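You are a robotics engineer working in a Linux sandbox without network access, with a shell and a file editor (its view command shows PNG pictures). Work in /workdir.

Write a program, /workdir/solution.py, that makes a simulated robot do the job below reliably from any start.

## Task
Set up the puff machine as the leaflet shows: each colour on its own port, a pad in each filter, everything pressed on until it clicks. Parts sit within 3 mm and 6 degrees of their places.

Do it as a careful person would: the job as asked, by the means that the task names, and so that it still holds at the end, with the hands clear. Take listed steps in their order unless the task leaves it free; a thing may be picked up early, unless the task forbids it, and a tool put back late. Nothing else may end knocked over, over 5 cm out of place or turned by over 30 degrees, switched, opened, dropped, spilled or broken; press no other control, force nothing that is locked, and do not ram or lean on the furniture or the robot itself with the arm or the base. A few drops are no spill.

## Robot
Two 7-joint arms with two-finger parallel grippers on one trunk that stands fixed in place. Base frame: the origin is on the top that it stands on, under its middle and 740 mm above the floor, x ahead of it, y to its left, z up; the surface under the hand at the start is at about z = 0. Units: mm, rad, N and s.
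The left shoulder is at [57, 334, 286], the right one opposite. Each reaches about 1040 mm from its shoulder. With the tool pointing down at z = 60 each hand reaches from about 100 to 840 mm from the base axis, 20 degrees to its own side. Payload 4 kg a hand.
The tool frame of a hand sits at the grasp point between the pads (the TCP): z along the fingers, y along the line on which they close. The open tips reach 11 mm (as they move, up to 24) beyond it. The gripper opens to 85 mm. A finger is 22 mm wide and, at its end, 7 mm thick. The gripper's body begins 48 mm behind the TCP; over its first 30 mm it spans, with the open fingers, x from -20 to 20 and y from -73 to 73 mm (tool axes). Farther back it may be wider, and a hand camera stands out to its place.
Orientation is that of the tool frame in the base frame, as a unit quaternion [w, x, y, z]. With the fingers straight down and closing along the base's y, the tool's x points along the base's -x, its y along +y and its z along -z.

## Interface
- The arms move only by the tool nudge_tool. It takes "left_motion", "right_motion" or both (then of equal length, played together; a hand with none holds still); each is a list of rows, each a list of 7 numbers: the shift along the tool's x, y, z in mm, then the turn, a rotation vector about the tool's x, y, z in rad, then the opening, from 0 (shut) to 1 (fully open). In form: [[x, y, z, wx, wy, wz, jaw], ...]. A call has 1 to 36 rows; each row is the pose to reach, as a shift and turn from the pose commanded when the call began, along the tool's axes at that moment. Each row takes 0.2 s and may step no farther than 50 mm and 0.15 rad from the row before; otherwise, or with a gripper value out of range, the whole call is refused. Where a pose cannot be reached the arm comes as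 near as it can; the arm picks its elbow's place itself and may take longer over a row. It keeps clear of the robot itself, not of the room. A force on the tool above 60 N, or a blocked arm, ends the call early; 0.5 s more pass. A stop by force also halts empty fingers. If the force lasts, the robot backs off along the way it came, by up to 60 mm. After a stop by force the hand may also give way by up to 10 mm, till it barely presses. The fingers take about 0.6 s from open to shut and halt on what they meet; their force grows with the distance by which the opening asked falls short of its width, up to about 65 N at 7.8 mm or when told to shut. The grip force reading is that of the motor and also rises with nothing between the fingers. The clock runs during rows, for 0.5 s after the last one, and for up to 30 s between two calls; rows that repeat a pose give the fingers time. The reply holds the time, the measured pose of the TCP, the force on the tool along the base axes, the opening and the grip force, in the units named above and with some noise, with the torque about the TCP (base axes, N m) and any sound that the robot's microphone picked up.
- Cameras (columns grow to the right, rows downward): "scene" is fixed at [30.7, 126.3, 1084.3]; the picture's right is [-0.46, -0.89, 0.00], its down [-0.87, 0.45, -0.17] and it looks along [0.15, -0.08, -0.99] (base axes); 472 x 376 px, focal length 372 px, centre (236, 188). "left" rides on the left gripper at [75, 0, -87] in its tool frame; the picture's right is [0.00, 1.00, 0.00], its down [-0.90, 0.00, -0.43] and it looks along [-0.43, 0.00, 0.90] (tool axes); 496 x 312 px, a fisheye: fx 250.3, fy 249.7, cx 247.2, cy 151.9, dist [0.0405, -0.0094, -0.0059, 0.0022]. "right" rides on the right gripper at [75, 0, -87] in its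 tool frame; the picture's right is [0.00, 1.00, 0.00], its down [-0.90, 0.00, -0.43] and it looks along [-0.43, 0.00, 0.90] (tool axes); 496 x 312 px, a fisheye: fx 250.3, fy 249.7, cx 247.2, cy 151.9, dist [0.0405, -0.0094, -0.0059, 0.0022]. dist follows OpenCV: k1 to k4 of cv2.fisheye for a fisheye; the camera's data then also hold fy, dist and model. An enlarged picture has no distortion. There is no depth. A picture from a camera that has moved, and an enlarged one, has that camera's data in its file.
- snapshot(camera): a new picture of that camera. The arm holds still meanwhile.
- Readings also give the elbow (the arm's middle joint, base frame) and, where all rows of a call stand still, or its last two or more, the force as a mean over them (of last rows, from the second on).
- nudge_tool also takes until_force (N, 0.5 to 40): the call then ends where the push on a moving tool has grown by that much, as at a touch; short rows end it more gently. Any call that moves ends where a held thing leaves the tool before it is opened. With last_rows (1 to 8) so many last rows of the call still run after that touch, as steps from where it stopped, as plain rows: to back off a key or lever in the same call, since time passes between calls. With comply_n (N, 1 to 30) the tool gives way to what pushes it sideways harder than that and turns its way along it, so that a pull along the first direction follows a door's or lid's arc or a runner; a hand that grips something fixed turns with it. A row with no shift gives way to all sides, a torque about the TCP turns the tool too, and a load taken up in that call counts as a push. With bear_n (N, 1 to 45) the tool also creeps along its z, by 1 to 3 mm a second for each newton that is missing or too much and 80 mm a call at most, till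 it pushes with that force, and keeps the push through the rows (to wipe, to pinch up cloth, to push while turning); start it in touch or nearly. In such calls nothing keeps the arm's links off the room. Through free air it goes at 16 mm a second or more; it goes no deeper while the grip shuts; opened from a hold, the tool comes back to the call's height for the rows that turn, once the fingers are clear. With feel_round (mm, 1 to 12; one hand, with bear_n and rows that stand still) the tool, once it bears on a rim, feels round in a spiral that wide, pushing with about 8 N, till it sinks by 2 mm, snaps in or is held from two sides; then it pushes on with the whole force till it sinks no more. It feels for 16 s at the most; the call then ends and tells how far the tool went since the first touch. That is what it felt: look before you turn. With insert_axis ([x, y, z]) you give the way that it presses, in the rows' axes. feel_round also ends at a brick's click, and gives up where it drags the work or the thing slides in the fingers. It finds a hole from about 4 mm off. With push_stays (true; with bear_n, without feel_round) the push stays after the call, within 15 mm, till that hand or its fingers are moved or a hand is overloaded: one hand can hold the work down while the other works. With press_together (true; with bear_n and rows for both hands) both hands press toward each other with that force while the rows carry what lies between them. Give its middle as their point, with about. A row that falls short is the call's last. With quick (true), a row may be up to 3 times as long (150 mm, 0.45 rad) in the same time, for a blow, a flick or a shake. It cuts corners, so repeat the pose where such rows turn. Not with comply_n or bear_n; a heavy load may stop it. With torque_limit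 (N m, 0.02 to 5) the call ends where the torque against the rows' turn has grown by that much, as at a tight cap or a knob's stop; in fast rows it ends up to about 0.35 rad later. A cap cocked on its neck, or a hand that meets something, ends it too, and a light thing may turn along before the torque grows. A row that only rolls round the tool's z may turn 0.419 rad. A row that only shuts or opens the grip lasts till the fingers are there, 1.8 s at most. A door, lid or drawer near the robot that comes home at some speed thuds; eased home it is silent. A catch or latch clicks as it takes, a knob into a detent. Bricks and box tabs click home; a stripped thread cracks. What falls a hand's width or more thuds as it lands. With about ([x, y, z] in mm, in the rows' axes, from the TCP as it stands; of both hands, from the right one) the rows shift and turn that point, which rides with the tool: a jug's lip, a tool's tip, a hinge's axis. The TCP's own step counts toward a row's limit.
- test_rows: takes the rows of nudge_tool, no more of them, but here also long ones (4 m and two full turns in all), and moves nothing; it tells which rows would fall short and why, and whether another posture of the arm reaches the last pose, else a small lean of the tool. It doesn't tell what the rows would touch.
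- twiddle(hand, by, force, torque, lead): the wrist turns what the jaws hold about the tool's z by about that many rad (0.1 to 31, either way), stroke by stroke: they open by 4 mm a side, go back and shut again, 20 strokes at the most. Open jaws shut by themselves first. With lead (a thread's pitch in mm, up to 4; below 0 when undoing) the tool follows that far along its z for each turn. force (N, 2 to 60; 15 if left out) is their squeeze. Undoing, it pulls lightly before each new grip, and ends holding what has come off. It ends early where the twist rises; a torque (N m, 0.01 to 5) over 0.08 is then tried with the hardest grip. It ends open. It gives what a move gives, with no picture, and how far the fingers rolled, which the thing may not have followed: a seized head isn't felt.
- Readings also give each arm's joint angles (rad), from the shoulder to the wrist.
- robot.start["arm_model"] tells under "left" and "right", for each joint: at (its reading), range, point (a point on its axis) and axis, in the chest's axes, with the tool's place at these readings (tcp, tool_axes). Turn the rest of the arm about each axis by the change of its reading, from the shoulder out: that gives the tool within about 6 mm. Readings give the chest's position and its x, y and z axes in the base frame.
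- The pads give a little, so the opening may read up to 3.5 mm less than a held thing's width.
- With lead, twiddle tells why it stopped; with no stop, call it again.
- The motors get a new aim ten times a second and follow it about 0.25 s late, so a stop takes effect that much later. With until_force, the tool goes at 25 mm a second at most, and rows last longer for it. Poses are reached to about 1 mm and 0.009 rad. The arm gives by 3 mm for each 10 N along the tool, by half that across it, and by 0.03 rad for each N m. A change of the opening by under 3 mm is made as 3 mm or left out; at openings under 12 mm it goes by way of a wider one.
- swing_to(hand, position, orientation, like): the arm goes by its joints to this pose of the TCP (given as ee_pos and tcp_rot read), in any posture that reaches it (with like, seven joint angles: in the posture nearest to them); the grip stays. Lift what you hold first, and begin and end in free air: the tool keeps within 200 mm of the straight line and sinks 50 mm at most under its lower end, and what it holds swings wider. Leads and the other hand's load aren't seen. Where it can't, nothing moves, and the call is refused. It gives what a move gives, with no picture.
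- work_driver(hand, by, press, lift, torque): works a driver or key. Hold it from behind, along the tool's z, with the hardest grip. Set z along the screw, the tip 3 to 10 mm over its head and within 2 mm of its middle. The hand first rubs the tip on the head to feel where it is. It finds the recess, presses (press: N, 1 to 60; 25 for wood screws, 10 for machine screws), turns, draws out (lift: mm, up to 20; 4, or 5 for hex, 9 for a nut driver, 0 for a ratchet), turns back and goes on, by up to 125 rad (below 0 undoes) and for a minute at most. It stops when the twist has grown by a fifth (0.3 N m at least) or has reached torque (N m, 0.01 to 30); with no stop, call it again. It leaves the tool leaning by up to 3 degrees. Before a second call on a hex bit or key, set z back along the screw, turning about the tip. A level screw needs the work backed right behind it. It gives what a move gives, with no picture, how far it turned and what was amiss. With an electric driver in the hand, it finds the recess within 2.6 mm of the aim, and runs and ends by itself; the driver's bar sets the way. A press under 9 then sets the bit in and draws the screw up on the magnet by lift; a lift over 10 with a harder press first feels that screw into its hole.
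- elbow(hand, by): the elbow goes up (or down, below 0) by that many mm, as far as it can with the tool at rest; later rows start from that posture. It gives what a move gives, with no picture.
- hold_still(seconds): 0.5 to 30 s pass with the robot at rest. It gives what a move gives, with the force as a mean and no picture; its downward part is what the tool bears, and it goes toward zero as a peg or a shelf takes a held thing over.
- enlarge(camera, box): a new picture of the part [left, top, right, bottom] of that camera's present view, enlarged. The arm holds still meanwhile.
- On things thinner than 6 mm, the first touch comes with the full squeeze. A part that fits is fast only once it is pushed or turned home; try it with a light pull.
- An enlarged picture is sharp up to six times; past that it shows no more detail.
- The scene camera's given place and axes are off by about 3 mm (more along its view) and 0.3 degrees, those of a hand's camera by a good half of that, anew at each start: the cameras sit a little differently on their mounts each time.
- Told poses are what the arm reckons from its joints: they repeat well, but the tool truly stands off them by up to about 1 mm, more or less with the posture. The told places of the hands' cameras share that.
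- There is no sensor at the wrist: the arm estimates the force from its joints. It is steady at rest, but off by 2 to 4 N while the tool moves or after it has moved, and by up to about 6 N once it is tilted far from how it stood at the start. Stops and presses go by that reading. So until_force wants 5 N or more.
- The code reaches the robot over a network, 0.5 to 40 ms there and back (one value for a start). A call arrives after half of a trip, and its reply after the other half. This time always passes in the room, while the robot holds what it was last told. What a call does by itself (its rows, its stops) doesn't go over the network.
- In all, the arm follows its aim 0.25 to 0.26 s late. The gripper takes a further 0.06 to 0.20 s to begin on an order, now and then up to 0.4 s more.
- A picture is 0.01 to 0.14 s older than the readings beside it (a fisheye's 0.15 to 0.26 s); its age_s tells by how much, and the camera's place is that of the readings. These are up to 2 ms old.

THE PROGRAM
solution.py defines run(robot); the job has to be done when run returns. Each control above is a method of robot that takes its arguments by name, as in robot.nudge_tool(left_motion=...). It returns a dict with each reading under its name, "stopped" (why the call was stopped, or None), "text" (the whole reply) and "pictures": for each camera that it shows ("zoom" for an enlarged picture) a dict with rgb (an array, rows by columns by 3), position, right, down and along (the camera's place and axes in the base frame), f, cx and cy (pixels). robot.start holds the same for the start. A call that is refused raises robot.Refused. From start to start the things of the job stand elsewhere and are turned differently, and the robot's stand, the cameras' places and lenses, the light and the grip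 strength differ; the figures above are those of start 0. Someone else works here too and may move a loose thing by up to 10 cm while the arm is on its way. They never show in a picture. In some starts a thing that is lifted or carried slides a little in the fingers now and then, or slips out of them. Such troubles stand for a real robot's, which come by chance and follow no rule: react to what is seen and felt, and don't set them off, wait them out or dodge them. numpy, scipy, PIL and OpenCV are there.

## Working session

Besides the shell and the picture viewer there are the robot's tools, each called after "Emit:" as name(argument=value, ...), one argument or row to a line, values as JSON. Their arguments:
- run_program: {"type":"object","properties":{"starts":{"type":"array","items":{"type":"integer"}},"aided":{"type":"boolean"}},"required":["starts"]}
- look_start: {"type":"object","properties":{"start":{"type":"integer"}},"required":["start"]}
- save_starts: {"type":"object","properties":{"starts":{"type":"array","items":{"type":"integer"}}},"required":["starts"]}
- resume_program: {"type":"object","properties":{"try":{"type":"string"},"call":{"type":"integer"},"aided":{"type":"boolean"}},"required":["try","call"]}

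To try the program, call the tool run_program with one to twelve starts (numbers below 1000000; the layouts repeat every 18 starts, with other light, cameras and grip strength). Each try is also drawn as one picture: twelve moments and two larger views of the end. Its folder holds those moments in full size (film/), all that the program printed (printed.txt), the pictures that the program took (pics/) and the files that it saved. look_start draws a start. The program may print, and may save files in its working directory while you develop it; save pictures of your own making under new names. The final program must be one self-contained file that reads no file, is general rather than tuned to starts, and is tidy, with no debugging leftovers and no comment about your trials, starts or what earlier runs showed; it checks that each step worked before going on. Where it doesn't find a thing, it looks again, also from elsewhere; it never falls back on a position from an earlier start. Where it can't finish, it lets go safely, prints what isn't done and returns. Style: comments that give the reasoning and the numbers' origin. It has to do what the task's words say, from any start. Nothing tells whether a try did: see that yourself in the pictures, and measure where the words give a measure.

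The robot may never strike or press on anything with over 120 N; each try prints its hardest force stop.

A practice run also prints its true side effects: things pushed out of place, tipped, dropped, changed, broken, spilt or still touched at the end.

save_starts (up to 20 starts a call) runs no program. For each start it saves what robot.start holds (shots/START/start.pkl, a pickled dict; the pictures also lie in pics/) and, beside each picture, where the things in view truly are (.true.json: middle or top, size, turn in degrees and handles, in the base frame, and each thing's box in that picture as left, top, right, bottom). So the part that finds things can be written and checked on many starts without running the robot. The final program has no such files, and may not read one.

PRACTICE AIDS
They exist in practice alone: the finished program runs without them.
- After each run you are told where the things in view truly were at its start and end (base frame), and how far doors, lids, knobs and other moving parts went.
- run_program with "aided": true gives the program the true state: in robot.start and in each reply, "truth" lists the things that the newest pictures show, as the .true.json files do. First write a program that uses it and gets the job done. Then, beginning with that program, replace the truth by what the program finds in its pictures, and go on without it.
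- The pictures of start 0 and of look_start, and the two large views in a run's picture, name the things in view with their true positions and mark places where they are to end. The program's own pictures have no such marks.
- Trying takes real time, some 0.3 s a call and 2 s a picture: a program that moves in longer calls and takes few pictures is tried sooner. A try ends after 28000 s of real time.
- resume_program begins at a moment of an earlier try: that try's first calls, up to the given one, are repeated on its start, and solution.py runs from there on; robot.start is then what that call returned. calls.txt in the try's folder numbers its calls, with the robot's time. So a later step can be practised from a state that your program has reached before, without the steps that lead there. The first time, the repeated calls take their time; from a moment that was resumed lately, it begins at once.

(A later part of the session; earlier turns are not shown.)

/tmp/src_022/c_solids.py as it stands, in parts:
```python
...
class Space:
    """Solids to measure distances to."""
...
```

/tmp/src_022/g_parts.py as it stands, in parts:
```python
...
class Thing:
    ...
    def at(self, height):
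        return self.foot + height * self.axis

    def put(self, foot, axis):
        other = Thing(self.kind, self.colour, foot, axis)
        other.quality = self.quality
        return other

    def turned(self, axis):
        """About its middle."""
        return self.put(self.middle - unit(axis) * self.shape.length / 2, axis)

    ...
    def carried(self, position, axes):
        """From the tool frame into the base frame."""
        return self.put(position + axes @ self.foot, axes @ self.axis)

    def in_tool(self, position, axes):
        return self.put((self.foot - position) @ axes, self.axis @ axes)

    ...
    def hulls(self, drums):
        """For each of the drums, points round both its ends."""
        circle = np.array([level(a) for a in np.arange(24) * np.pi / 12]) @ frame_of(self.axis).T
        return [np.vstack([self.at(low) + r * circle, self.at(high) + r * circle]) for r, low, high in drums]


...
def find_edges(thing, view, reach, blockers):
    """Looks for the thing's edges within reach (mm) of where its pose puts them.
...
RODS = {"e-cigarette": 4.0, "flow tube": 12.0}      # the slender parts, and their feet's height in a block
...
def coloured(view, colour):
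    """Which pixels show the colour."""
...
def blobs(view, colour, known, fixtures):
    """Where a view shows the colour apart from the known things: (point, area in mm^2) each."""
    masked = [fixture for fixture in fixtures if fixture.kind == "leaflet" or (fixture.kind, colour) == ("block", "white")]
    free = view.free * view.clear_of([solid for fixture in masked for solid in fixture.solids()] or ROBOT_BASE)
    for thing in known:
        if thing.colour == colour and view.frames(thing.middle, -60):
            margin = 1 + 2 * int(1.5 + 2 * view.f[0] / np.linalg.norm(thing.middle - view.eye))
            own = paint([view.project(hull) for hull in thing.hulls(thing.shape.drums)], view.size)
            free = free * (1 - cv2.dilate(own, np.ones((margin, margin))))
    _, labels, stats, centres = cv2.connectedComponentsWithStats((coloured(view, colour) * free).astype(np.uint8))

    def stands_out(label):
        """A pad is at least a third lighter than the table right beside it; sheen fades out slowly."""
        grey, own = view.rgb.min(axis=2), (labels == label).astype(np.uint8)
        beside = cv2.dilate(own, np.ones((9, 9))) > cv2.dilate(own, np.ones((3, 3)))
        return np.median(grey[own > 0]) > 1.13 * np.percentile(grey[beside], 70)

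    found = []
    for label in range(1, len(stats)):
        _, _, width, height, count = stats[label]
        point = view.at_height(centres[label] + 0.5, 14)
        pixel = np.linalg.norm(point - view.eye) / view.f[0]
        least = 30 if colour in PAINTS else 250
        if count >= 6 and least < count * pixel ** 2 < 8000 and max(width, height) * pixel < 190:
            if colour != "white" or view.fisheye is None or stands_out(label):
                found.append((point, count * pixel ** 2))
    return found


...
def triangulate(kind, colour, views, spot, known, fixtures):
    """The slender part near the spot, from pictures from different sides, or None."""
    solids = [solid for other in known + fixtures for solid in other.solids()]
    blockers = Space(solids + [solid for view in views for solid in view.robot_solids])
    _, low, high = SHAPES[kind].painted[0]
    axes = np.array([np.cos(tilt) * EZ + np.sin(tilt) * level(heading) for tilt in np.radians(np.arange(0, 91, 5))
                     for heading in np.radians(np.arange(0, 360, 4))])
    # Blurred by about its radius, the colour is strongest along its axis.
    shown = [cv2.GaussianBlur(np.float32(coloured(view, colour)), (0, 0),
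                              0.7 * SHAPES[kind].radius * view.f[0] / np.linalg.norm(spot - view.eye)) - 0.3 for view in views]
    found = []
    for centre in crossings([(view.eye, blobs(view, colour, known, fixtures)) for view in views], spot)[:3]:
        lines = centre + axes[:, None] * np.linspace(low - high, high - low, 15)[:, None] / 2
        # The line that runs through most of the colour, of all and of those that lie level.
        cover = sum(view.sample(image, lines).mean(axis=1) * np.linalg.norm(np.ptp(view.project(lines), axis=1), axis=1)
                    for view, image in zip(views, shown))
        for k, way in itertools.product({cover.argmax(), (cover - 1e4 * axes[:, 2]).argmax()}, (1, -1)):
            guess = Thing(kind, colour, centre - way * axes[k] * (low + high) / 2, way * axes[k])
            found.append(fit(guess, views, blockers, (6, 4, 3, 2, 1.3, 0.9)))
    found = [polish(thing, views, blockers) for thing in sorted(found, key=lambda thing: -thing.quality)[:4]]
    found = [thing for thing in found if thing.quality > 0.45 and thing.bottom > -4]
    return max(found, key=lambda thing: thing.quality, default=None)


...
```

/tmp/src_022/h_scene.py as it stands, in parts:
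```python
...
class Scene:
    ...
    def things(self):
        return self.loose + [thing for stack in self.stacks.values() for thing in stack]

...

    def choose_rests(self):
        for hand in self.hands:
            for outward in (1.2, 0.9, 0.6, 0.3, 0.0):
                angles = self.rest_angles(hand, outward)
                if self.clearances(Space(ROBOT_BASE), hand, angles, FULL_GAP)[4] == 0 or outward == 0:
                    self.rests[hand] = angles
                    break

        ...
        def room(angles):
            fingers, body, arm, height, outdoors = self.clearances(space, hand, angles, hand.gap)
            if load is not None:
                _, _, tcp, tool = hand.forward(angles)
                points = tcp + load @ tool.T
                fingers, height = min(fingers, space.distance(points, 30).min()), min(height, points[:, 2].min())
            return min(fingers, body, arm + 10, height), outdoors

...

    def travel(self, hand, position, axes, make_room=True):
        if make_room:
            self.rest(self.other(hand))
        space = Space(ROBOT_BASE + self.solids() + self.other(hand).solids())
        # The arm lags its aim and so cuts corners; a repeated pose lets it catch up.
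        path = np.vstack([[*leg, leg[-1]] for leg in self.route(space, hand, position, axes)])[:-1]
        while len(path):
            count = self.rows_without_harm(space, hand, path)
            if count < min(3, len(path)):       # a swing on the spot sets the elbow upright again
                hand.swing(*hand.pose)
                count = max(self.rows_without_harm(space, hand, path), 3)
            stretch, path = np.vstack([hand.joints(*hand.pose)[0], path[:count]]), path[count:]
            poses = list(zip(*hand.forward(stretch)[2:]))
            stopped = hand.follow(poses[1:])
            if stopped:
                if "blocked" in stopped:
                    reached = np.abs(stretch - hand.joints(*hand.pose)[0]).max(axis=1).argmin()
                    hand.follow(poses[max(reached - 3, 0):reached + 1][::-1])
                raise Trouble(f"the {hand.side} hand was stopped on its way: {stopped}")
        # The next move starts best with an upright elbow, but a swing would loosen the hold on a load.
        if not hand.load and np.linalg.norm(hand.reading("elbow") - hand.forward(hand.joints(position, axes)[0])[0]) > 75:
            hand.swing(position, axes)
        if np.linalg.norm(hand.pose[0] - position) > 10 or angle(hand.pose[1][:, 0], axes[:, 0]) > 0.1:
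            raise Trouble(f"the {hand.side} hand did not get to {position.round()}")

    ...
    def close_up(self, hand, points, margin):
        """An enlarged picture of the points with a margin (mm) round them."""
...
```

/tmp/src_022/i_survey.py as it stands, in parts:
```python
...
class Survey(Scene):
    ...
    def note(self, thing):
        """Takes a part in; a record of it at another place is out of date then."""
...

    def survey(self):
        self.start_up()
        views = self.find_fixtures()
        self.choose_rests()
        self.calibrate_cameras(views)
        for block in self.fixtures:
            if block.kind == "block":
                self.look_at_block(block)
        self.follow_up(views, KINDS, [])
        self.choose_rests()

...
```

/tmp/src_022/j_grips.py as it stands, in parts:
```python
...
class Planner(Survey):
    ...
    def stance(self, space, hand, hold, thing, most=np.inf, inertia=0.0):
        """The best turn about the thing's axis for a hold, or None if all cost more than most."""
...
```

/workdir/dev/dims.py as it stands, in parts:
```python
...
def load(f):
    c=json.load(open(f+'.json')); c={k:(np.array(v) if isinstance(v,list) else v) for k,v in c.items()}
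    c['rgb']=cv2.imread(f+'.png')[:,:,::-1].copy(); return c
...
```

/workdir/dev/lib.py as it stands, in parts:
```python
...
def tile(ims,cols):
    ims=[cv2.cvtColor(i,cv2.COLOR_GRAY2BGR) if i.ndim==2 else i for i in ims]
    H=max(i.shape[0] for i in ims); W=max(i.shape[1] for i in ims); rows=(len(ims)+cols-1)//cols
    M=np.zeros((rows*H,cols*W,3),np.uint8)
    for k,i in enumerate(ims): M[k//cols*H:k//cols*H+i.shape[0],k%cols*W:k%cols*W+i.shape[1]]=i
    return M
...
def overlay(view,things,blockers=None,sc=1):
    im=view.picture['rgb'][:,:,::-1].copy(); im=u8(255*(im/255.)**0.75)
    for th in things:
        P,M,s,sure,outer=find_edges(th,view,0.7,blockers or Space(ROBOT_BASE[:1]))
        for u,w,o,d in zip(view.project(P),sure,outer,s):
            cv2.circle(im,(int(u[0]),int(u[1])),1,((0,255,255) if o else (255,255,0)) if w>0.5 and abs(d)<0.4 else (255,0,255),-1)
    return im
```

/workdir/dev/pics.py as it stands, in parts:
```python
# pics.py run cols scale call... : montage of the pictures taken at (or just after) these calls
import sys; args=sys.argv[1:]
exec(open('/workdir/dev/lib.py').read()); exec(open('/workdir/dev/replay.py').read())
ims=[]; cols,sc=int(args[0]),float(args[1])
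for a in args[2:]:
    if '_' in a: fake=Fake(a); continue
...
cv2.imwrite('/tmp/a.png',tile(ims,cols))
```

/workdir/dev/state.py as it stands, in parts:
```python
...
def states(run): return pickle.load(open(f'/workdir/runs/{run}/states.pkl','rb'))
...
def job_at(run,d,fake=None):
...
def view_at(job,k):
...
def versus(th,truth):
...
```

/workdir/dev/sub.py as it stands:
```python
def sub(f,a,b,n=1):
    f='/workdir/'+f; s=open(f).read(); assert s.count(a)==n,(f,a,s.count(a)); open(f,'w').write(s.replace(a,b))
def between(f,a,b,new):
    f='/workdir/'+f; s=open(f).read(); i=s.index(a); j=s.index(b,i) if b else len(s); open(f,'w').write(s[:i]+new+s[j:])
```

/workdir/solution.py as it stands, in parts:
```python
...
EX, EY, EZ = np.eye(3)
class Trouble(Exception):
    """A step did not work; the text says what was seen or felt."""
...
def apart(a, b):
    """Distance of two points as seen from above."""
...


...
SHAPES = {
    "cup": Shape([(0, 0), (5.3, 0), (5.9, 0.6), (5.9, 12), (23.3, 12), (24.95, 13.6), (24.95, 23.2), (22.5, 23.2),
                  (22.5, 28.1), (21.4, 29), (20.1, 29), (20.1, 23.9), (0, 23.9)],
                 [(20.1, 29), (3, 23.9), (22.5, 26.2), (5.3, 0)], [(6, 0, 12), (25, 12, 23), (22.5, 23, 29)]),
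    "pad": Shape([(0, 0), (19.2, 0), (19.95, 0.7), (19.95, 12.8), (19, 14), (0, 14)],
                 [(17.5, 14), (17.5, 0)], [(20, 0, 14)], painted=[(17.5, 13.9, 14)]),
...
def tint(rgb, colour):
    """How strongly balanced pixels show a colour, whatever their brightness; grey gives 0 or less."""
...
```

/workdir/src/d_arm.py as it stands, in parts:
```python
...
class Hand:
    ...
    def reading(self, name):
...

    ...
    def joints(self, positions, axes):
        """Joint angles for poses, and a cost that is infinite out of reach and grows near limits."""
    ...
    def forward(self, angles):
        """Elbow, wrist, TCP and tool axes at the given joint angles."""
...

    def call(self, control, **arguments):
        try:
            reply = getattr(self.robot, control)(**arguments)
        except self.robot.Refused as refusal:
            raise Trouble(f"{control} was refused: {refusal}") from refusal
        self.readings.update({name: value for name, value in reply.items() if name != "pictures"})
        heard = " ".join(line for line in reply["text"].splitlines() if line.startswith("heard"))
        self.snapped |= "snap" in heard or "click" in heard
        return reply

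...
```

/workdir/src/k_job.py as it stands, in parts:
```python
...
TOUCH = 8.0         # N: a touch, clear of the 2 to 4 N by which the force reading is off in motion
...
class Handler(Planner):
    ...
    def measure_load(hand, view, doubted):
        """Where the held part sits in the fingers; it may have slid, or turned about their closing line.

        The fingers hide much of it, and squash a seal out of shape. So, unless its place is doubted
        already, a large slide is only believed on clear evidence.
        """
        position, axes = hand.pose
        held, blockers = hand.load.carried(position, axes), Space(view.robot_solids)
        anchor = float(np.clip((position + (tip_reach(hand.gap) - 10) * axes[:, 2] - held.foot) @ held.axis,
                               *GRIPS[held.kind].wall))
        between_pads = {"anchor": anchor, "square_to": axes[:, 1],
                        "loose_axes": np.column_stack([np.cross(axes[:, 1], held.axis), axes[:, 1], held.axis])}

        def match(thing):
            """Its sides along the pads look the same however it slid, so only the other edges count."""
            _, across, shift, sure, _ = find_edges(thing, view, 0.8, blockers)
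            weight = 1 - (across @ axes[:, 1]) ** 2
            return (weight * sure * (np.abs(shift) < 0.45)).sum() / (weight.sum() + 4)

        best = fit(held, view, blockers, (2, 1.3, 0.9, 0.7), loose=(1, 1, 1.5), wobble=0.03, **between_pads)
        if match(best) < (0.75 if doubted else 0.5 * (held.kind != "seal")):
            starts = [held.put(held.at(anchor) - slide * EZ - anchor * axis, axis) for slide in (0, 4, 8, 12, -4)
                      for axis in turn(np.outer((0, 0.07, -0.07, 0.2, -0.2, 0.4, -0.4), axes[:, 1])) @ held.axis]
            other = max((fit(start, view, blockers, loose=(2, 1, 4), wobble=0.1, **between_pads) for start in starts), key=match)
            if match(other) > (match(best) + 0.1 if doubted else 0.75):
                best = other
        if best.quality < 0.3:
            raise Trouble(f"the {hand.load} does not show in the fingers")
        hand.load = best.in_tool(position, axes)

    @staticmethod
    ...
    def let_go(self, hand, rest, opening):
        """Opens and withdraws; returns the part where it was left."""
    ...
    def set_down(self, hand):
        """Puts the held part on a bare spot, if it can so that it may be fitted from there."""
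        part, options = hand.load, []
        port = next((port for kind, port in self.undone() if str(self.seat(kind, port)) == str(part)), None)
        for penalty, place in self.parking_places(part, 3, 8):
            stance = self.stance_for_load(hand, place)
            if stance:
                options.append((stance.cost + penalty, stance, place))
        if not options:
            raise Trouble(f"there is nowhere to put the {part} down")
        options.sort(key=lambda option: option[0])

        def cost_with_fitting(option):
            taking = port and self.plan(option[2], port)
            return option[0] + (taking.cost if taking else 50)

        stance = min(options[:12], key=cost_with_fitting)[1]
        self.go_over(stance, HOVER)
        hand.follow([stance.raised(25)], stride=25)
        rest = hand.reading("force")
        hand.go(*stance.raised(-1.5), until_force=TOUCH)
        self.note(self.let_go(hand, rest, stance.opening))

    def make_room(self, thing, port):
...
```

Emit:
run_program(
  starts=[9,7,12,16],
  aided=true,
)

```text
start 9: the program ran to its end; ended at 1004 s after 623 calls; force stops 0; side effects: none; picture: runs/023_start9/film.png
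truly, at the start (base frame, mm): filter pad middle [172.0, 318.0, 7.0], turned -110.0 degrees; filter pad middle [478.0, -293.0, 7.0], turned 164.0 degrees; green filter cup middle [267.0, 276.0, 15.0], turned -164.0 degrees; green filter cover middle [167.0, -163.0, 15.0], turned 8.0 degrees; green seal middle [193.0, -314.0, 10.0], turned -12.0 degrees; green e-cigarette middle [382.0, 299.0, 56.0], turned -91.0 degrees; red filter cup middle [158.0, 58.0, 15.0], turned -159.0 degrees; red filter cover middle [266.0, 184.0, 15.0], turned -2.0 degrees; red seal middle [183.0, 213.0, 9.0], turned -27.0 degrees; red e-cigarette middle [302.0, -342.0, 56.0], turned -97.0 degrees; flow tube middle [297.0, -387.0, 58.0], turned -97.0 degrees; puff machine leaflet middle [552.0, 72.0, 133.0], turned -98.0 degrees; parts block middle [380.0, 254.0, 12.0], turned -91.0 degrees; parts block middle [308.0, -298.0, 12.0], turned -97.0 degrees
truly, at the end (base frame, mm): green filter cup middle [315.0, 78.0, 59.0], turned -161.0 degrees; green filter cover middle [315.0, 78.0, 83.0], turned 70.0 degrees; green seal middle [315.0, 78.0, 101.0], turned 45.0 degrees; green e-cigarette middle [315.0, 78.0, 152.0], turned -101.0 degrees; red filter cup middle [315.0, -8.0, 59.0], turned -159.0 degrees; red filter cover middle [315.0, -7.0, 83.0], turned 7.0 degrees; red seal middle [315.0, -7.0, 101.0], turned 102.0 degrees; red e-cigarette middle [315.0, -7.0, 151.0], turned -87.0 degrees; flow tube middle [315.0, -84.0, 90.0], turned -70.0 degrees; puff machine leaflet middle [552.0, 72.0, 133.0], turned -98.0 degrees
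Trying again: the fingers shut to 0.0 mm on the green cup.
Trying again: the green cup is no longer where it was.
[172..179] search ('cup', 'green')
Trying again: 1 test drop.
[263..270] search ('cover', 'red')
Trying again: 2 test drop.
[312..320] search ('cover', 'green')
[395] set down green seal at [ 475. -275.    9.]
Trying again: 3 test drop.
[446..453] search ('e-cigarette', 'red')
Trying again: 4 test drop.
[495..502] search ('e-cigarette', 'green')
Trying again: 5 test drop.
[549..568] search ('flow tube', 'glass')
Trying again: no hand has room to take the flow tube.
[582] set down flow tube at [ 550. -300.   11.]
cpu 159 snaps 9 swings 25

start 7: the program ran to its end; ended at 1357 s after 805 calls; force stops 0; side effects: none; picture: runs/023_start7/film.png
truly, at the start (base frame, mm): filter pad middle [229.0, 361.0, 7.0], turned -77.0 degrees; filter pad middle [128.0, -36.0, 7.0], turned 71.0 degrees; green filter cup middle [196.0, 132.0, 15.0], turned 153.0 degrees; green filter cover middle [430.0, 24.0, 15.0], turned -15.0 degrees; green seal middle [216.0, -114.0, 10.0], turned -123.0 degrees; green e-cigarette middle [480.0, 328.0, 56.0], turned -109.0 degrees; red filter cup middle [488.0, -163.0, 15.0], turned 41.0 degrees; red filter cover middle [428.0, 107.0, 15.0], turned -121.0 degrees; red seal middle [168.0, 57.0, 9.0], turned 17.0 degrees; red e-cigarette middle [424.0, -190.0, 56.0], turned -94.0 degrees; flow tube middle [420.0, -235.0, 58.0], turned -94.0 degrees; parts block middle [427.0, -145.0, 12.0], turned -94.0 degrees; parts block middle [466.0, 286.0, 12.0], turned -109.0 degrees; puff machine leaflet middle [665.0, 58.0, 133.0], turned -89.0 degrees
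truly, at the end (base frame, mm): green filter cup middle [315.0, 78.0, 59.0], turned -179.0 degrees; green filter cover middle [315.0, 78.0, 83.0], turned -13.0 degrees; green seal middle [315.0, 78.0, 101.0], turned 142.0 degrees; green e-cigarette middle [315.0, 78.0, 151.0], turned -165.0 degrees; red filter cup middle [315.0, -8.0, 59.0], turned 134.0 degrees; red filter cover middle [315.0, -8.0, 83.0], turned -122.0 degrees; red seal middle [315.0, -8.0, 101.0], turned 126.0 degrees; red e-cigarette middle [316.0, -7.0, 151.0], turned 6.0 degrees; flow tube middle [314.0, -84.0, 90.0], turned 162.0 degrees; parts block middle [427.0, -146.0, 12.0], turned -94.0 degrees; puff machine leaflet middle [665.0, 58.0, 133.0], turned -89.0 degrees
Trying again: 1 test drop.
[136..146] search ('cup', 'red')
[161] set down green cover at [ 250. -251.   15.]
Trying again: 2 test drop.
[211..220] search ('cup', 'green')
Trying again: 3 test drop.
[289..296] search ('pad', 'white')
Trying again: 4 test drop.
[329..336] search ('cover', 'red')
Trying again: 5 test drop.
[373..380] search ('cover', 'green')
Trying again: 6 test drop.
[420..427] search ('seal', 'red')
Trying again: 7 test drop.
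[485..495] search ('seal', 'green')
[505] set down green seal at [476.  49.   9.]
Trying again: 8 test drop.
[568..586] search ('e-cigarette', 'red')
[596] set down red e-cigarette at [474.  50.  17.]
Trying again: the fingers shut to 0.0 mm on the red e-cigarette.
Trying again: the fingers shut to 0.0 mm on the red e-cigarette.
Trying again: the red e-cigarette is no longer where it was.
[631..647] search ('e-cigarette', 'red')
Trying again: 9 test drop.
[699..706] search ('e-cigarette', 'green')
Trying again: 10 test drop.
[747..773] search ('flow tube', 'glass')
cpu 275 snaps 9 swings 36

start 12: the program ran to its end; ended at 1104 s after 684 calls; force stops 0; side effects: none; picture: runs/023_start12/film.png
truly, at the start (base frame, mm): filter pad middle [157.0, 115.0, 7.0], turned -98.0 degrees; filter pad middle [287.0, -486.0, 7.0], turned 86.0 degrees; green filter cup middle [408.0, 2.0, 15.0], turned 90.0 degrees; green filter cover middle [277.0, -408.0, 15.0], turned 50.0 degrees; green seal middle [152.0, -323.0, 10.0], turned -28.0 degrees; green e-cigarette middle [290.0, 330.0, 56.0], turned -106.0 degrees; red filter cup middle [157.0, 45.0, 15.0], turned 111.0 degrees; red filter cover middle [406.0, 281.0, 15.0], turned 89.0 degrees; red seal middle [389.0, 132.0, 9.0], turned 173.0 degrees; red e-cigarette middle [431.0, -302.0, 56.0], turned -69.0 degrees; flow tube middle [448.0, -344.0, 58.0], turned -69.0 degrees; parts block middle [415.0, -260.0, 12.0], turned -69.0 degrees; puff machine leaflet middle [600.0, 21.0, 133.0], turned -91.0 degrees; parts block middle [277.0, 287.0, 12.0], turned -106.0 degrees
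truly, at the end (base frame, mm): green filter cup middle [315.0, 78.0, 59.0], turned 125.0 degrees; green filter cover middle [315.0, 78.0, 83.0], turned -171.0 degrees; green seal middle [315.0, 78.0, 101.0], turned 157.0 degrees; green e-cigarette middle [315.0, 78.0, 152.0], turned -102.0 degrees; red filter cup middle [315.0, -8.0, 59.0], turned 38.0 degrees; red filter cover middle [315.0, -8.0, 83.0], turned 90.0 degrees; red seal middle [315.0, -8.0, 101.0], turned -52.0 degrees; red e-cigarette middle [315.0, -8.0, 151.0], turned -86.0 degrees; flow tube middle [315.0, -84.0, 90.0], turned -13.0 degrees; puff machine leaflet middle [600.0, 21.0, 133.0], turned -91.0 degrees; parts block middle [415.0, -260.0, 12.0], turned -69.0 degrees
Trying again: 1 test drop.
[137..141] search ('cup', 'red')
Trying again: 2 test drop.
[233..243] search ('pad', 'white')
Trying again: 3 test drop.
[282..289] search ('cover', 'red')
Trying again: 4 test drop.
[328..335] search ('cover', 'green')
[345] set down green cover at [474. 375.  25.]
[429] set down green seal at [474. 375.   9.]
Trying again: 5 test drop.
[453..464] search ('seal', 'green')
[477] set down green seal at [ 225. -250.   10.]
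Trying again: 6 test drop.
[530..537] search ('e-cigarette', 'red')
Trying again: 7 test drop.
[591..604] search ('e-cigarette', 'green')
Trying again: 8 test drop.
[646..653] search ('flow tube', 'glass')
cpu 179 snaps 9 swings 24

start 16: the program ran to its end; ended at 1122 s after 707 calls; force stops 0; side effects: none; picture: runs/023_start16/film.png
truly, at the start (base frame, mm): filter pad middle [787.0, 249.0, 7.0], turned -45.0 degrees; filter pad middle [268.0, -30.0, 7.0], turned -47.0 degrees; green filter cup middle [571.0, 167.0, 15.0], turned 174.0 degrees; green filter cover middle [388.0, 149.0, 15.0], turned 9.0 degrees; green seal middle [422.0, 67.0, 9.0], turned 18.0 degrees; green e-cigarette middle [872.0, 13.0, 56.0], turned -176.0 degrees; red filter cup middle [490.0, -44.0, 15.0], turned 119.0 degrees; red filter cover middle [636.0, -39.0, 15.0], turned 28.0 degrees; red seal middle [895.0, 126.0, 9.0], turned 49.0 degrees; red e-cigarette middle [282.0, -144.0, 56.0], turned -171.0 degrees; flow tube middle [237.0, -151.0, 58.0], turned -171.0 degrees; parts block middle [326.0, -137.0, 12.0], turned -171.0 degrees; puff machine leaflet middle [686.0, -269.0, 133.0], turned 179.0 degrees
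truly, at the end (base frame, mm): green filter cup middle [628.0, 35.0, 59.0], turned -67.0 degrees; green filter cover middle [628.0, 35.0, 83.0], turned 155.0 degrees; green seal middle [628.0, 35.0, 101.0], turned -165.0 degrees; green e-cigarette middle [627.0, 35.0, 151.0], turned 178.0 degrees; red filter cup middle [542.0, 35.0, 59.0], turned 92.0 degrees; red filter cover middle [542.0, 35.0, 83.0], turned 67.0 degrees; red seal middle [542.0, 35.0, 101.0], turned -73.0 degrees; red e-cigarette middle [542.0, 35.0, 151.0], turned -104.0 degrees; flow tube middle [466.0, 35.0, 90.0], turned -154.0 degrees; parts block middle [325.0, -139.0, 12.0], turned -171.0 degrees
[166] set down green seal at [224. 125.  10.]
Trying again: 1 test drop.
[188..202] search ('cup', 'red')
Trying again: 2 test drop.
[244..251] search ('cup', 'green')
[261] set down green cup at [600. 225.  24.]
Trying again: 3 test drop.
[392..402] search ('cover', 'green')
Trying again: 4 test drop.
[449..457] search ('seal', 'red')
Trying again: the red seal does not show in the fingers.
[472] set down red seal at [450. 225.   9.]
Trying again: 5 test drop.
[572..583] search ('e-cigarette', 'red')
Trying again: 6 test drop.
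[622..630] search ('e-cigarette', 'green')
Trying again: 7 test drop.
[669..676] search ('flow tube', 'glass')
cpu 187 snaps 9 swings 30
```

```bash
cd /workdir; grep -A14 "DROP red e-cig" runs/023_start7/trace.txt | cut -c1-170; echo; grep -A9 "DROP flow" runs/023_start9/trace.txt | cut -c1-170; echo; grep -A9 "DROP red seal" runs/023_start16/trace.txt | cut -c1-170; python dev/pics.py 3 0.8 023_start9 560 566 570 023_start16 458 464 023_start7 600
```

```text
[566] DROP red e-cigarette [286.  -3. 203.]
[..568] TROUBLE 8 test drop
  [590] seen red e-cigarette q0.88 tilt 90/90 d[0.7, 0.2, -0.2]
  [586] took red e-cigarette right slant -90.3 lean 0 gap 9.6 open 25 cost 5.8 foot [90.8  0.  21.5]
[568..601] done ('e-cigarette', 'red') t 1011.2
  [608] seen red e-cigarette q0.69 tilt 74/90 d[1.6, -0.5, 12.3]
[..613] TROUBLE the fingers shut to 0.0 mm on the red e-cigarette
  [618] seen red e-cigarette q0.74 tilt 75/90 d[4.7, -0.4, 12.2]
[..623] TROUBLE the fingers shut to 0.0 mm on the red e-cigarette
[..630] TROUBLE the red e-cigarette is no longer where it was
  [654] seen red e-cigarette q0.85 tilt 89/90 d[0.4, 1.0, -0.2]
  [647] took red e-cigarette left slant -45.0 lean 44 gap 9.6 open 25 cost 11.5 foot [52.1  0.  82.9]
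  [663] load slant -45.0 foot [53.2  1.5 84. ] gap 9.6 red e-cigarette q0.65 tilt 0/1 d[0.5, -0.1, -0.1]
  [660] aim lean 45 socket-port [1.  0.9]
  [666] press 18.6:1(1,1) 13.4:1(0,1) 13.3:6(0,1) 13.2:10(-0,1) 13.3:12(0,1) 13.1:15(-1,-0)

[547] DROP flow tube [344. -84. 141.]
[..549] TROUBLE 5 test drop
  [571] seen flow tube q0.87 tilt 89/90 d[0.5, -0.6, 0.1]
[..571] TROUBLE no hand has room to take the flow tube
  [576] seen flow tube q0.84 tilt 90/90 d[0.3, -0.7, 0.1]
  [572] took flow tube right slant 60.2 lean 30 gap 22.0 open 25 cost 13.5 foot [-71.8   0.   66.8]
  [593] seen flow tube q0.74 tilt 89/90 d[1.2, -1.1, 0.2]
  [588] took flow tube right slant -45.1 lean 44 gap 21.6 open 38 cost 4.0 foot [58.6  0.  81.3]
  [602] load slant -45.3 foot [59.5 -0.4 82.2] gap 21.6 flow tube q0.78 tilt 0/1 d[-0.6, -0.7, -0.3]
  [599] aim lean 45 socket-port [-0.1  0.1]

[446] DROP red seal [892. 124.  94.]
[..448] TROUBLE 4 test drop
  [463] seen red seal q0.87 tilt 90/90 d[-1.8, -1.0, 0.4]
  [457] took red seal left slant 74.9 lean 15 gap 17.1 open 35 cost 5.5 foot [-21.9   0.   25.3]
[..472] TROUBLE the red seal does not show in the fingers
  [482] seen red seal q0.89 tilt 90/90 d[-1.5, -1.7, -0.6]
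  [478] took red seal left slant 74.8 lean 15 gap 16.3 open 35 cost 4.3 foot [-20.8   0.   24.8]
  [491] load slant 75.2 foot [-21.2  -0.8  24.5] gap 16.3 red seal q0.71 tilt 1/0 d[-0.9, 0.3, -2.2]
  [488] aim lean 75 socket-port [-0.8 -0.5]
  [492] touch at [-0.1 -0.1 13.6] 
```

View /tmp/a.png

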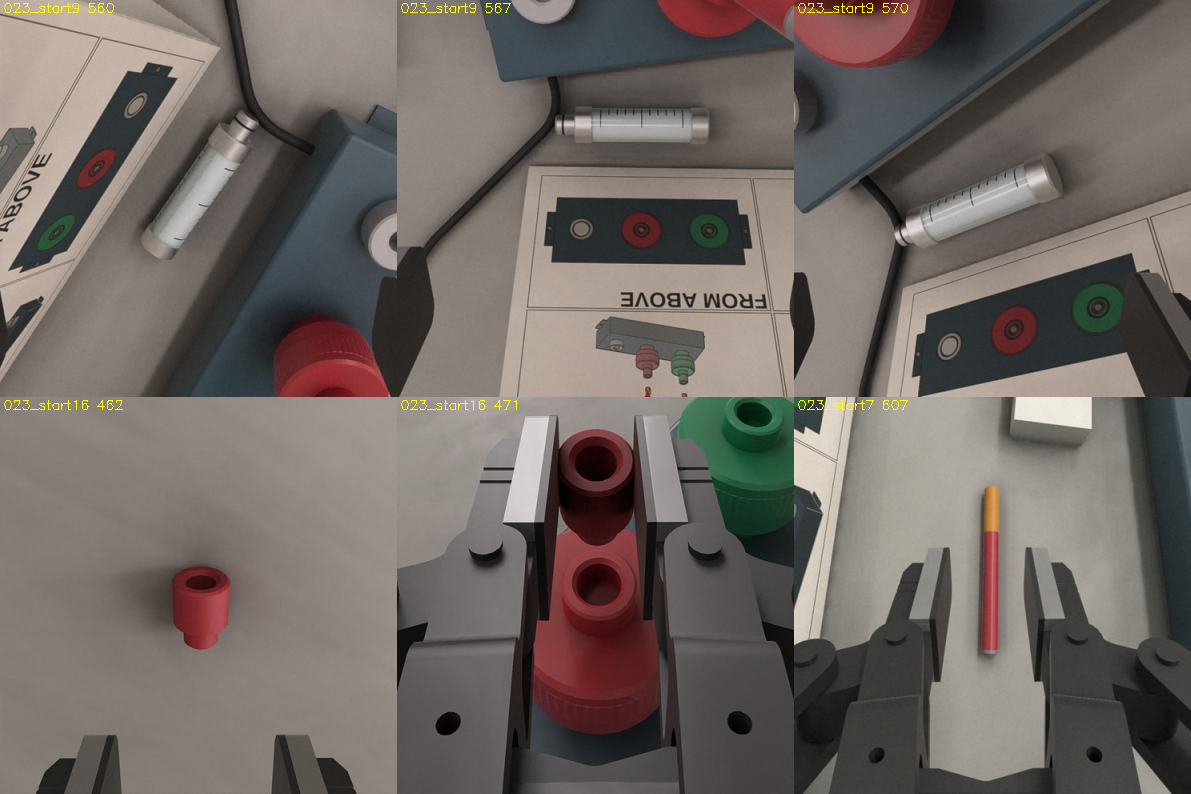

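```bash
cd /workdir; cat > /tmp/e.py <<'EOF'
exec(open('/workdir/dev/sub.py').read())
sub('src/k_job.py','''        self.note(self.let_go(hand, rest, stance.opening))
''','''        part = self.let_go(hand, rest, stance.opening)
        if part.kind in RODS:       # it falls flat about its foot
            part = part.put(np.r_[part.foot[:2], part.shape.radius], part.axis * (1, 1, 0))
        self.note(part)
''')
EOF
python /tmp/e.py; cat > /tmp/t.py <<'EOF'
exec(open('/workdir/dev/state.py').read())
run='023_start16'; S=states(run)
d=[d for d in S if d['name']=='measure_load' and d['k']==472][0]; job=job_at(run,d); v=view_at(job,471); h=job.hands[0]
held=h.load.carried(*h.pose); print(versus(held,v.truth)); bl=Space(v.robot_solids)
ims=[overlay(v,[held],bl)]
for dbt in (False,True):
    h.load=held.in_tool(*h.pose)
    try: job.measure_load(h,v,dbt); t=h.load.carried(*h.pose); print(versus(t,v.truth)); ims.append(overlay(v,[t],bl))
    except Trouble as e: print(e)
cv2.imwrite('/tmp/a.png',tile(ims,3))
EOF
python /tmp/t.py; python dev/calls.py 023_start16 463 472 | cut -c1-200
```

```text
q0.87 tilt 0.4/1 d[-0.9, -0.6, 0.3]
the red seal does not show in the fingers
q0.75 tilt 4.5/1 d[-0.7, 0.4, -4.4]
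463 nudge_tool left n1 jaw35.0  t790.2 p[733.0, 239.3, 108.5] F[0.9, 0.9, -2.6] gap35.0 g0.0
464 nudge_tool left n2 jaw35.0 until_force=10.0 t793.6 p[734.7, 239.6, 34.8] F[-0.1, -0.1, 1.1] gap35.0 g0.0
465 nudge_tool left n1 jaw35.0 until_force=10.0 t794.4 p[733.5, 239.6, 27.9] F[0.0, 0.7, 0.8] gap35.0 g0.0
466 nudge_tool left n1 jaw14.0  t795.6 p[733.2, 240.0, 28.1] F[0.3, 1.0, -0.1] gap17.1 g8.9
467 nudge_tool left n4 jaw14.0  t796.9 p[733.9, 239.7, 53.4] F[-0.5, 1.4, -1.1] gap17.1 g8.8
468 nudge_tool left n3 jaw14.0  t798.0 p[732.8, 239.9, 113.0] F[1.4, 1.2, 0.2] gap17.1 g8.6
469 nudge_tool left n28 jaw14.0  t804.4 p[526.2, 22.0, 153.8] F[0.9, -0.1, -2.6] gap17.1 g8.8
470 hold_still left  t805.4 p[525.9, 22.4, 153.6] F[0.5, -0.3, -2.5] gap17.1 g8.9
471 enlarge left 
472 nudge_tool left n23 jaw14.0  t812.6 p[462.0, 236.2, 113.4] F[-1.1, 1.0, 0.6] gap17.1 g8.7
```

View /tmp/a.png

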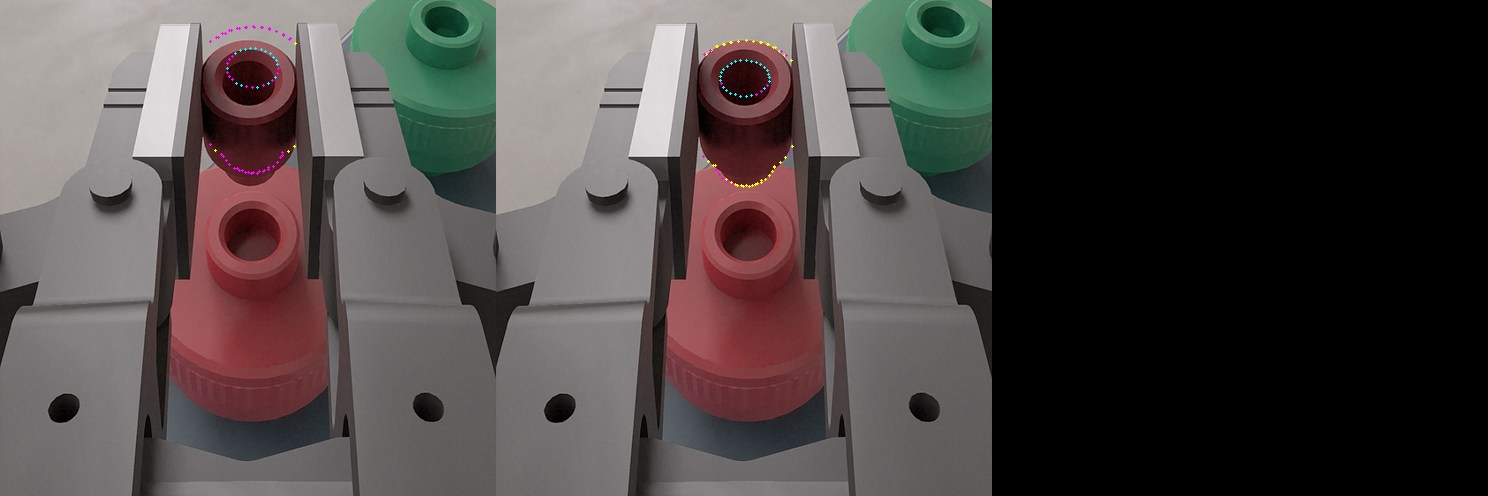

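```bash
cd /workdir; for r in 022_start16 023_start16 022_start9 023_start9 021_start9; do head -1 runs/$r/trace.txt | cut -c1-150; done; grep -h "load slant" runs/02[23]_start16/trace.txt | cut -c1-140
```

```text
cams [[0.5194, 0.78, -1.9654, -0.0013, 0.0007, 0.0004], [-1.3566, 0.8869, -0.2139, -0.0014, 0.0018, -0.0019]] ['machine', 'leaflet', 'block', 'block']
cams [[0.2202, 0.6082, -1.9686, -0.0021, 0.0016, 0.0002], [-1.0095, 1.5687, -0.146, 0.0008, 0.0003, -0.001]] ['machine', 'leaflet', 'block', 'block'] 
cams [[-0.0162, 0.4333, 2.1431, 0.0002, -0.0, 0.0], [1.8624, -0.0344, -3.9491, 0.002, -0.0012, 0.0009]] ['machine', 'leaflet', 'block', 'block'] {'red
cams [[-0.0273, 0.7975, 2.3963, 0.0014, 0.0, -0.0003], [1.5015, 0.1114, -3.9624, 0.0021, 0.0003, -0.0015]] ['machine', 'leaflet', 'block', 'block'] {'
cams [[0.0485, 0.2133, 2.2329, -0.0006, -0.0003, -0.0004], [1.5959, -0.2925, -3.9293, 0.0011, -0.0002, 0.0005]] ['machine', 'leaflet', 'block', 'block
  [181] load slant 0.1 foot [-0.  -0.6 31.5] gap 49.8 red cup q0.85 tilt 0/0 d[-1.3, -0.7, -0.8]
  [210] load slant -0.6 foot [ 0.2 -0.5 30.6] gap 49.0 green cup q0.86 tilt 1/0 d[-1.5, -1.6, -0.7]
  [242] load slant -0.2 foot [-0.7 -0.7 29.5] gap 39.1 pad q0.91 tilt 0/0 d[-1.8, -0.9, 0.1]
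  [263] load slant -15.1 foot [10.1 -0.3 30.1] gap 39.5 pad q0.92 tilt 0/0 d[-1.5, -0.9, 0.2]
  [283] load slant 0.9 foot [ 0.4  1.  24.7] gap 52.1 red cover q0.92 tilt 1/0 d[-1.6, -0.9, -1.0]
  [314] load slant 0.0 foot [-0.5 -0.8 24.4] gap 52.1 green cover q0.89 tilt 0/0 d[-1.5, -0.7, -0.8]
  [346] load slant -30.5 foot [ 7.   0.7 39.1] gap 16.7 red seal q0.43 tilt 0/1 d[-0.9, -0.9, 0.4]
  [388] load slant -45.1 foot [12.9  0.4 37.4] gap 16.7 green seal q0.58 tilt 0/1 d[-0.4, 0.1, -1.3]
  [428] load slant 0.6 foot [-1.3  0.1 95.5] gap 9.5 red e-cigarette q0.88 tilt 1/1 d[-1.2, -0.9, -0.9]
  [456] load slant -45.3 foot [57.9  0.8 77.4] gap 9.5 green e-cigarette q0.73 tilt 0/1 d[-1.9, -0.6, -0.1]
  [484] load slant 0.2 foot [-0.7  0.7 98.2] gap 21.7 flow tube q0.83 tilt 0/1 d[-1.7, -0.8, 0.4]
  [185] load slant -0.6 foot [ 0.9 -0.4 31.6] gap 49.8 red cup q0.83 tilt 0/0 d[-1.3, -1.0, -1.0]
  [216] load slant 30.3 foot [-15.5   0.3  34.6] gap 49.8 red cup q0.93 tilt 0/1 d[-1.0, -1.5, 0.4]
  [285] load slant 59.9 foot [-18.4  -0.1  24.5] gap 49.0 green cup q0.54 tilt 0/0 d[-0.3, -0.2, -1.4]
  [317] load slant 1.2 foot [ 1.4 -0.9 30. ] gap 39.1 pad q0.62 tilt 1/0 d[-2.9, -1.1, 2.2]
  [337] load slant -15.2 foot [10.  -0.4 30.2] gap 39.5 pad q0.94 tilt 0/0 d[-1.6, -1.3, -0.4]
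  [357] load slant 0.1 foot [-1.2  1.7 24.3] gap 52.1 red cover q0.91 tilt 1/0 d[-2.4, -1.1, -0.4]
  [389] load slant 0.5 foot [-0.5 -0.4 24.3] gap 52.1 green cover q0.89 tilt 0/0 d[-1.0, -0.7, -0.4]
  [418] load slant 1.2 foot [-0.1  1.6 23.4] gap 51.7 green cover q0.92 tilt 1/1 d[-1.4, -0.2, -1.3]
  [491] load slant 75.2 foot [-21.2  -0.8  24.5] gap 16.3 red seal q0.71 tilt 1/0 d[-0.9, 0.3, -2.2]
  [533] load slant -45.1 foot [12.3  0.1 37.7] gap 16.7 green seal q0.56 tilt 0/0 d[0.2, 0.0, -0.7]
  [597] load slant 0.3 foot [-0.2  0.6 95.4] gap 9.5 red e-cigarette q0.85 tilt 0/1 d[-1.3, -1.7, -1.1]
  [643] load slant -45.1 foot [57.  -0.9 77.1] gap 9.5 green e-cigarette q0.71 tilt 0/1 d[-0.7, -1.0, 0.4]
  [689] load slant 0.3 foot [ 0.2 -0.9 97.7] gap 21.7 flow tube q0.88 tilt 0/0 d[-2.4, -1.3, -0.0]
```

```bash
cd /workdir; cat > /tmp/e.py <<'EOF'
exec(open('/workdir/dev/sub.py').read())
sub('src/k_job.py','''        if best.quality < 0.3:
            raise Trouble(f"the {hand.load} does not show in the fingers")
        hand.load = best.in_tool(position, axes)
''','''        if best.quality > 0.3:
            hand.load = best.in_tool(position, axes)
        elif doubted or not hand.filled:
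            raise Trouble(f"the {hand.load} does not show in the fingers")
''')
EOF
python /tmp/e.py; python dev/build.py; wc solution.py; awk 'length>120{print FILENAME":"FNR": "length}' src/*.py | tr '\n' ' '; python - <<'EOF'
import ast,collections,re
src=open('/workdir/solution.py').read(); t=ast.parse(src)
defs=[n.name for n in ast.walk(t) if isinstance(n,(ast.FunctionDef,ast.ClassDef))]+[x.id for n in t.body if isinstance(n,ast.Assign) for x in ast.walk(n.targets[0]) if isinstance(x,ast.Name)]
print('\nunused:',[d for d in defs if len(re.findall(r'\b'+d+r'\b',src))<2])
for f in ast.walk(t):
    if isinstance(f,ast.FunctionDef):
        st={x.id for x in ast.walk(f) if isinstance(x,ast.Name) and isinstance(x.ctx,ast.Store)}|{a.arg for a in f.args.args}
        ld={x.id for x in ast.walk(f) if isinstance(x,ast.Name) and isinstance(x.ctx,ast.Load)}
        u=st-ld-{'_','self'}
        if u: print(f.name,u)
print([ (n.name,n.end_lineno-n.lineno) for n in ast.walk(t) if isinstance(n,ast.FunctionDef) and not ast.get_docstring(n) and n.end_lineno-n.lineno>5])
EOF
```

```text
  2387  15774 128274 solution.py
src/g_parts.py:111: 122 src/g_parts.py:155: 128 src/g_parts.py:164: 121 src/g_parts.py:336: 123 src/g_parts.py:386: 127 src/h_scene.py:113: 127 src/h_scene.py:174: 122 src/i_survey.py:178: 125 src/j_grips.py:25: 122 src/j_grips.py:26: 123 src/j_grips.py:71: 126 src/j_grips.py:90: 122 src/j_grips.py:129: 126 src/k_job.py:108: 129 src/k_job.py:206: 122 src/k_job.py:240: 125 src/k_job.py:285: 127 
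unused: ['run', '__str__']
[('run', 10), ('__init__', 13), ('_distances', 6), ('__init__', 11), ('call', 8), ('__init__', 7), ('project', 7), ('solids', 6), ('__init__', 12), ('choose_rests', 6), ('travel', 23), ('survey', 9), ('room', 6)]
```

```bash
cd /workdir; awk 'length>120{print FILENAME":"FNR":"$0}' src/*.py
```

```text
src/g_parts.py:111:        ending = -scale * ndimage.gaussian_filter1d(tint(profiles, thing.colour), 2 * blur / cell, axis=1, order=1) / cell
src/g_parts.py:155:        points, across, shift, sure, _ = map(np.concatenate, zip(*(find_edges(thing, each, reach, blockers) for each in views)))
src/g_parts.py:164:        known = np.r_[scaled @ (first.at(anchor) - thing.at(anchor)), np.cross(thing.axis, first.axis) @ pivots / wobble]
src/g_parts.py:336:    masked = [fixture for fixture in fixtures if fixture.kind == "leaflet" or (fixture.kind, colour) == ("block", "white")]
src/g_parts.py:386:                              0.7 * SHAPES[kind].radius * view.f[0] / np.linalg.norm(spot - view.eye)) - 0.3 for view in views]
src/h_scene.py:113:            grid = [hand.shoulder * (1, 1, 0) + radius * level(-inward * hand.outward) + height * EZ for inward, radius, height
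src/h_scene.py:174:        if not hand.load and np.linalg.norm(hand.reading("elbow") - hand.forward(hand.joints(position, axes)[0])[0]) > 75:
src/i_survey.py:178:        return [point for point, area in sorted(blobs(view, colour, self.things(), self.fixtures), key=lambda blob: -blob[1])
src/j_grips.py:25:PARKING = {"cup": {0: 0, 35: 1, 55: 2, 90: 4}, "pad": {0: 0, 25: 1, 50: 2}, "cover": {0: 0, 25: 1, 50: 2, 90: 4, 148: 14},
src/j_grips.py:26:           "seal": {90: 0, 75: 2, 60: 4, 115: 4}, "e-cigarette": {90: 0, 75: 2, 60: 4}, "flow tube": {90: 0, 75: 2, 60: 4}}
src/j_grips.py:71:        ways += [(about_y(lean) @ level(k * np.pi / 8), 1 + abs(lean)) for k in range(16) if k % 4 for lean in (0, -0.4, 0.4)]
src/j_grips.py:90:        found.append(dataclasses.replace(hold, part=hold.part.turned(-hold.part.axis), cost=hold.cost + 1, fitting=False))
src/j_grips.py:129:            costs += (np.linalg.norm(positions - failed.position, axis=1) < 35) * (2 * (alike > 0.95) + (failed.hand is hand))
src/k_job.py:108:            other = max((fit(start, view, blockers, loose=(2, 1, 4), wobble=0.1, **between_pads) for start in starts), key=match)
src/k_job.py:206:            view = self.close_up(hand, np.vstack([hull for thing in shown for hull in thing.hulls(thing.shape.drums)]), 8)
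src/k_job.py:240:            if force[2] > (TOUCH if hand.snapped else firmest) or hand.shift(np.clip(aside, -1.2, 1.2) * (1, 1, 0) - 2 * EZ):
src/k_job.py:285:        stances = [self.stance(self.obstacles(hand, self.stacks[port]), hand, hold, seat, inertia=0.25) for hand in self.hands]
```

```bash
cd /workdir; cat > /tmp/e.py <<'EOF'
exec(open('/workdir/dev/sub.py').read())
g,h,i,j,k='src/g_parts.py','src/h_scene.py','src/i_survey.py','src/j_grips.py','src/k_job.py'
sub(g,'''        ending = -scale * ndimage.gaussian_filter1d(tint(profiles, thing.colour), 2 * blur / cell, axis=1, order=1) / cell
''','''        tints = tint(profiles, thing.colour)
        ending = -scale * ndimage.gaussian_filter1d(tints, 2 * blur / cell, axis=1, order=1) / cell
''')
sub(g,'''        points, across, shift, sure, _ = map(np.concatenate, zip(*(find_edges(thing, each, reach, blockers) for each in views)))
''','''        edges = [find_edges(thing, each, reach, blockers) for each in views]
        points, across, shift, sure, _ = map(np.concatenate, zip(*edges))
''')
sub(g,'''thing.at(anchor)), np.cross(thing.axis, first.axis) @ pivots / wobble]''','''thing.at(anchor)),
                      np.cross(thing.axis, first.axis) @ pivots / wobble]''')
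sub(g,'''    masked = [fixture for fixture in fixtures if fixture.kind == "leaflet" or (fixture.kind, colour) == ("block", "white")]
''','''    # The leaflet pictures all the parts, and the blocks are as white as a pad.
    masked = [fixture for fixture in fixtures if fixture.kind in ("leaflet", colour == "white" and "block")]
''')
between(g,'    shown = [cv2.GaussianBlur(np.float32(coloured','    found = []\n    for centre in crossings','''    blurs = [0.7 * SHAPES[kind].radius * view.f[0] / np.linalg.norm(spot - view.eye) for view in views]
    shown = [cv2.GaussianBlur(np.float32(coloured(view, colour)), (0, 0), blur) - 0.3
             for view, blur in zip(views, blurs)]
''')
sub(h,''' + height * EZ for inward, radius, height
                    in itertools.product((0, 0.4, 0.8, 1.2), (270, 400, 540), (200, 300, 400))]''',''' + height * EZ
                    for inward in (0, 0.4, 0.8, 1.2) for radius in (270, 400, 540) for height in (200, 300, 400)]''')
sub(h,'''        if not hand.load and np.linalg.norm(hand.reading("elbow") - hand.forward(hand.joints(position, axes)[0])[0]) > 75:
''','''        upright = hand.forward(hand.joints(position, axes)[0])[0]
        if not hand.load and np.linalg.norm(hand.reading("elbow") - upright) > 75:
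''')
sub(i,'''        return [point for point, area in sorted(blobs(view, colour, self.things(), self.fixtures), key=lambda blob: -blob[1])
                if apart(point, spot) < radius + np.sqrt(area) / 2]''','''        seen = sorted(blobs(view, colour, self.things(), self.fixtures), key=lambda blob: -blob[1])
        return [point for point, area in seen if apart(point, spot) < radius + np.sqrt(area) / 2]''')
between(j,'PARKING = {','HOVER =','''PARKING = {"cup": {0: 0, 35: 1, 55: 2, 90: 4}, "pad": {0: 0, 25: 1, 50: 2},
           "cover": {0: 0, 25: 1, 50: 2, 90: 4, 148: 14}, "seal": {90: 0, 75: 2, 60: 4, 115: 4},
           "e-cigarette": {90: 0, 75: 2, 60: 4}, "flow tube": {90: 0, 75: 2, 60: 4}}
''')
sub(j,'''1 + abs(lean)) for k in range(16)''','''1 + abs(lean))
                 for k in range(16)''')
sub(j,'''        found.append(dataclasses.replace(hold, part=hold.part.turned(-hold.part.axis), cost=hold.cost + 1, fitting=False))
''','''        upended = hold.part.turned(-hold.part.axis)
        found.append(dataclasses.replace(hold, part=upended, cost=hold.cost + 1, fitting=False))
''')
sub(j,'''            costs += (np.linalg.norm(positions - failed.position, axis=1) < 35) * (2 * (alike > 0.95) + (failed.hand is hand))
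''','''            near = np.linalg.norm(positions - failed.position, axis=1) < 35
            costs += near * (2 * (alike > 0.95) + (failed.hand is hand))
''')
sub(k,'''**between_pads) for start in starts), key=match)''','''**between_pads)
                         for start in starts), key=match)''')
sub(k,'''            view = self.close_up(hand, np.vstack([hull for thing in shown for hull in thing.hulls(thing.shape.drums)]), 8)
''','''            view = self.close_up(hand, np.vstack([np.vstack(thing.hulls(thing.shape.drums)) for thing in shown]), 8)
''')
sub(k,'''            if force[2] > (TOUCH if hand.snapped else firmest) or hand.shift(np.clip(aside, -1.2, 1.2) * (1, 1, 0) - 2 * EZ):
''','''            step = np.clip(aside, -1.2, 1.2) * (1, 1, 0) - 2 * EZ
            if force[2] > (TOUCH if hand.snapped else firmest) or hand.shift(step):
''')
sub(k,'''seat, inertia=0.25) for hand in self.hands]''','''seat, inertia=0.25)
                   for hand in self.hands]''')
sub(h,'''make_room=True):
        if make_room:''','''make_room=True):
        """Goes to a pose through free air, after the other hand has made room."""
        if make_room:''')
sub(h,'''    def choose_rests(self):
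''','''    def choose_rests(self):
        """As far outward as is known to be free of walls."""
''')
sub(i,'''    def survey(self):
''','''    def survey(self):
        """Takes stock of everything on the table before anything is touched."""
''')
sub('src/d_arm.py','''    def call(self, control, **arguments):
''','''    def call(self, control, **arguments):
        """Uses a control of the robot, keeps its readings and listens for a part snapping home."""
''')
EOF
python /tmp/e.py; awk 'length>120{print FILENAME":"FNR":"$0}' src/*.py; python dev/build.py; cp solution.py /tmp/final_a.py; python -c "import ast;ast.parse(open('solution.py').read())"
```

```text
(no output)
```

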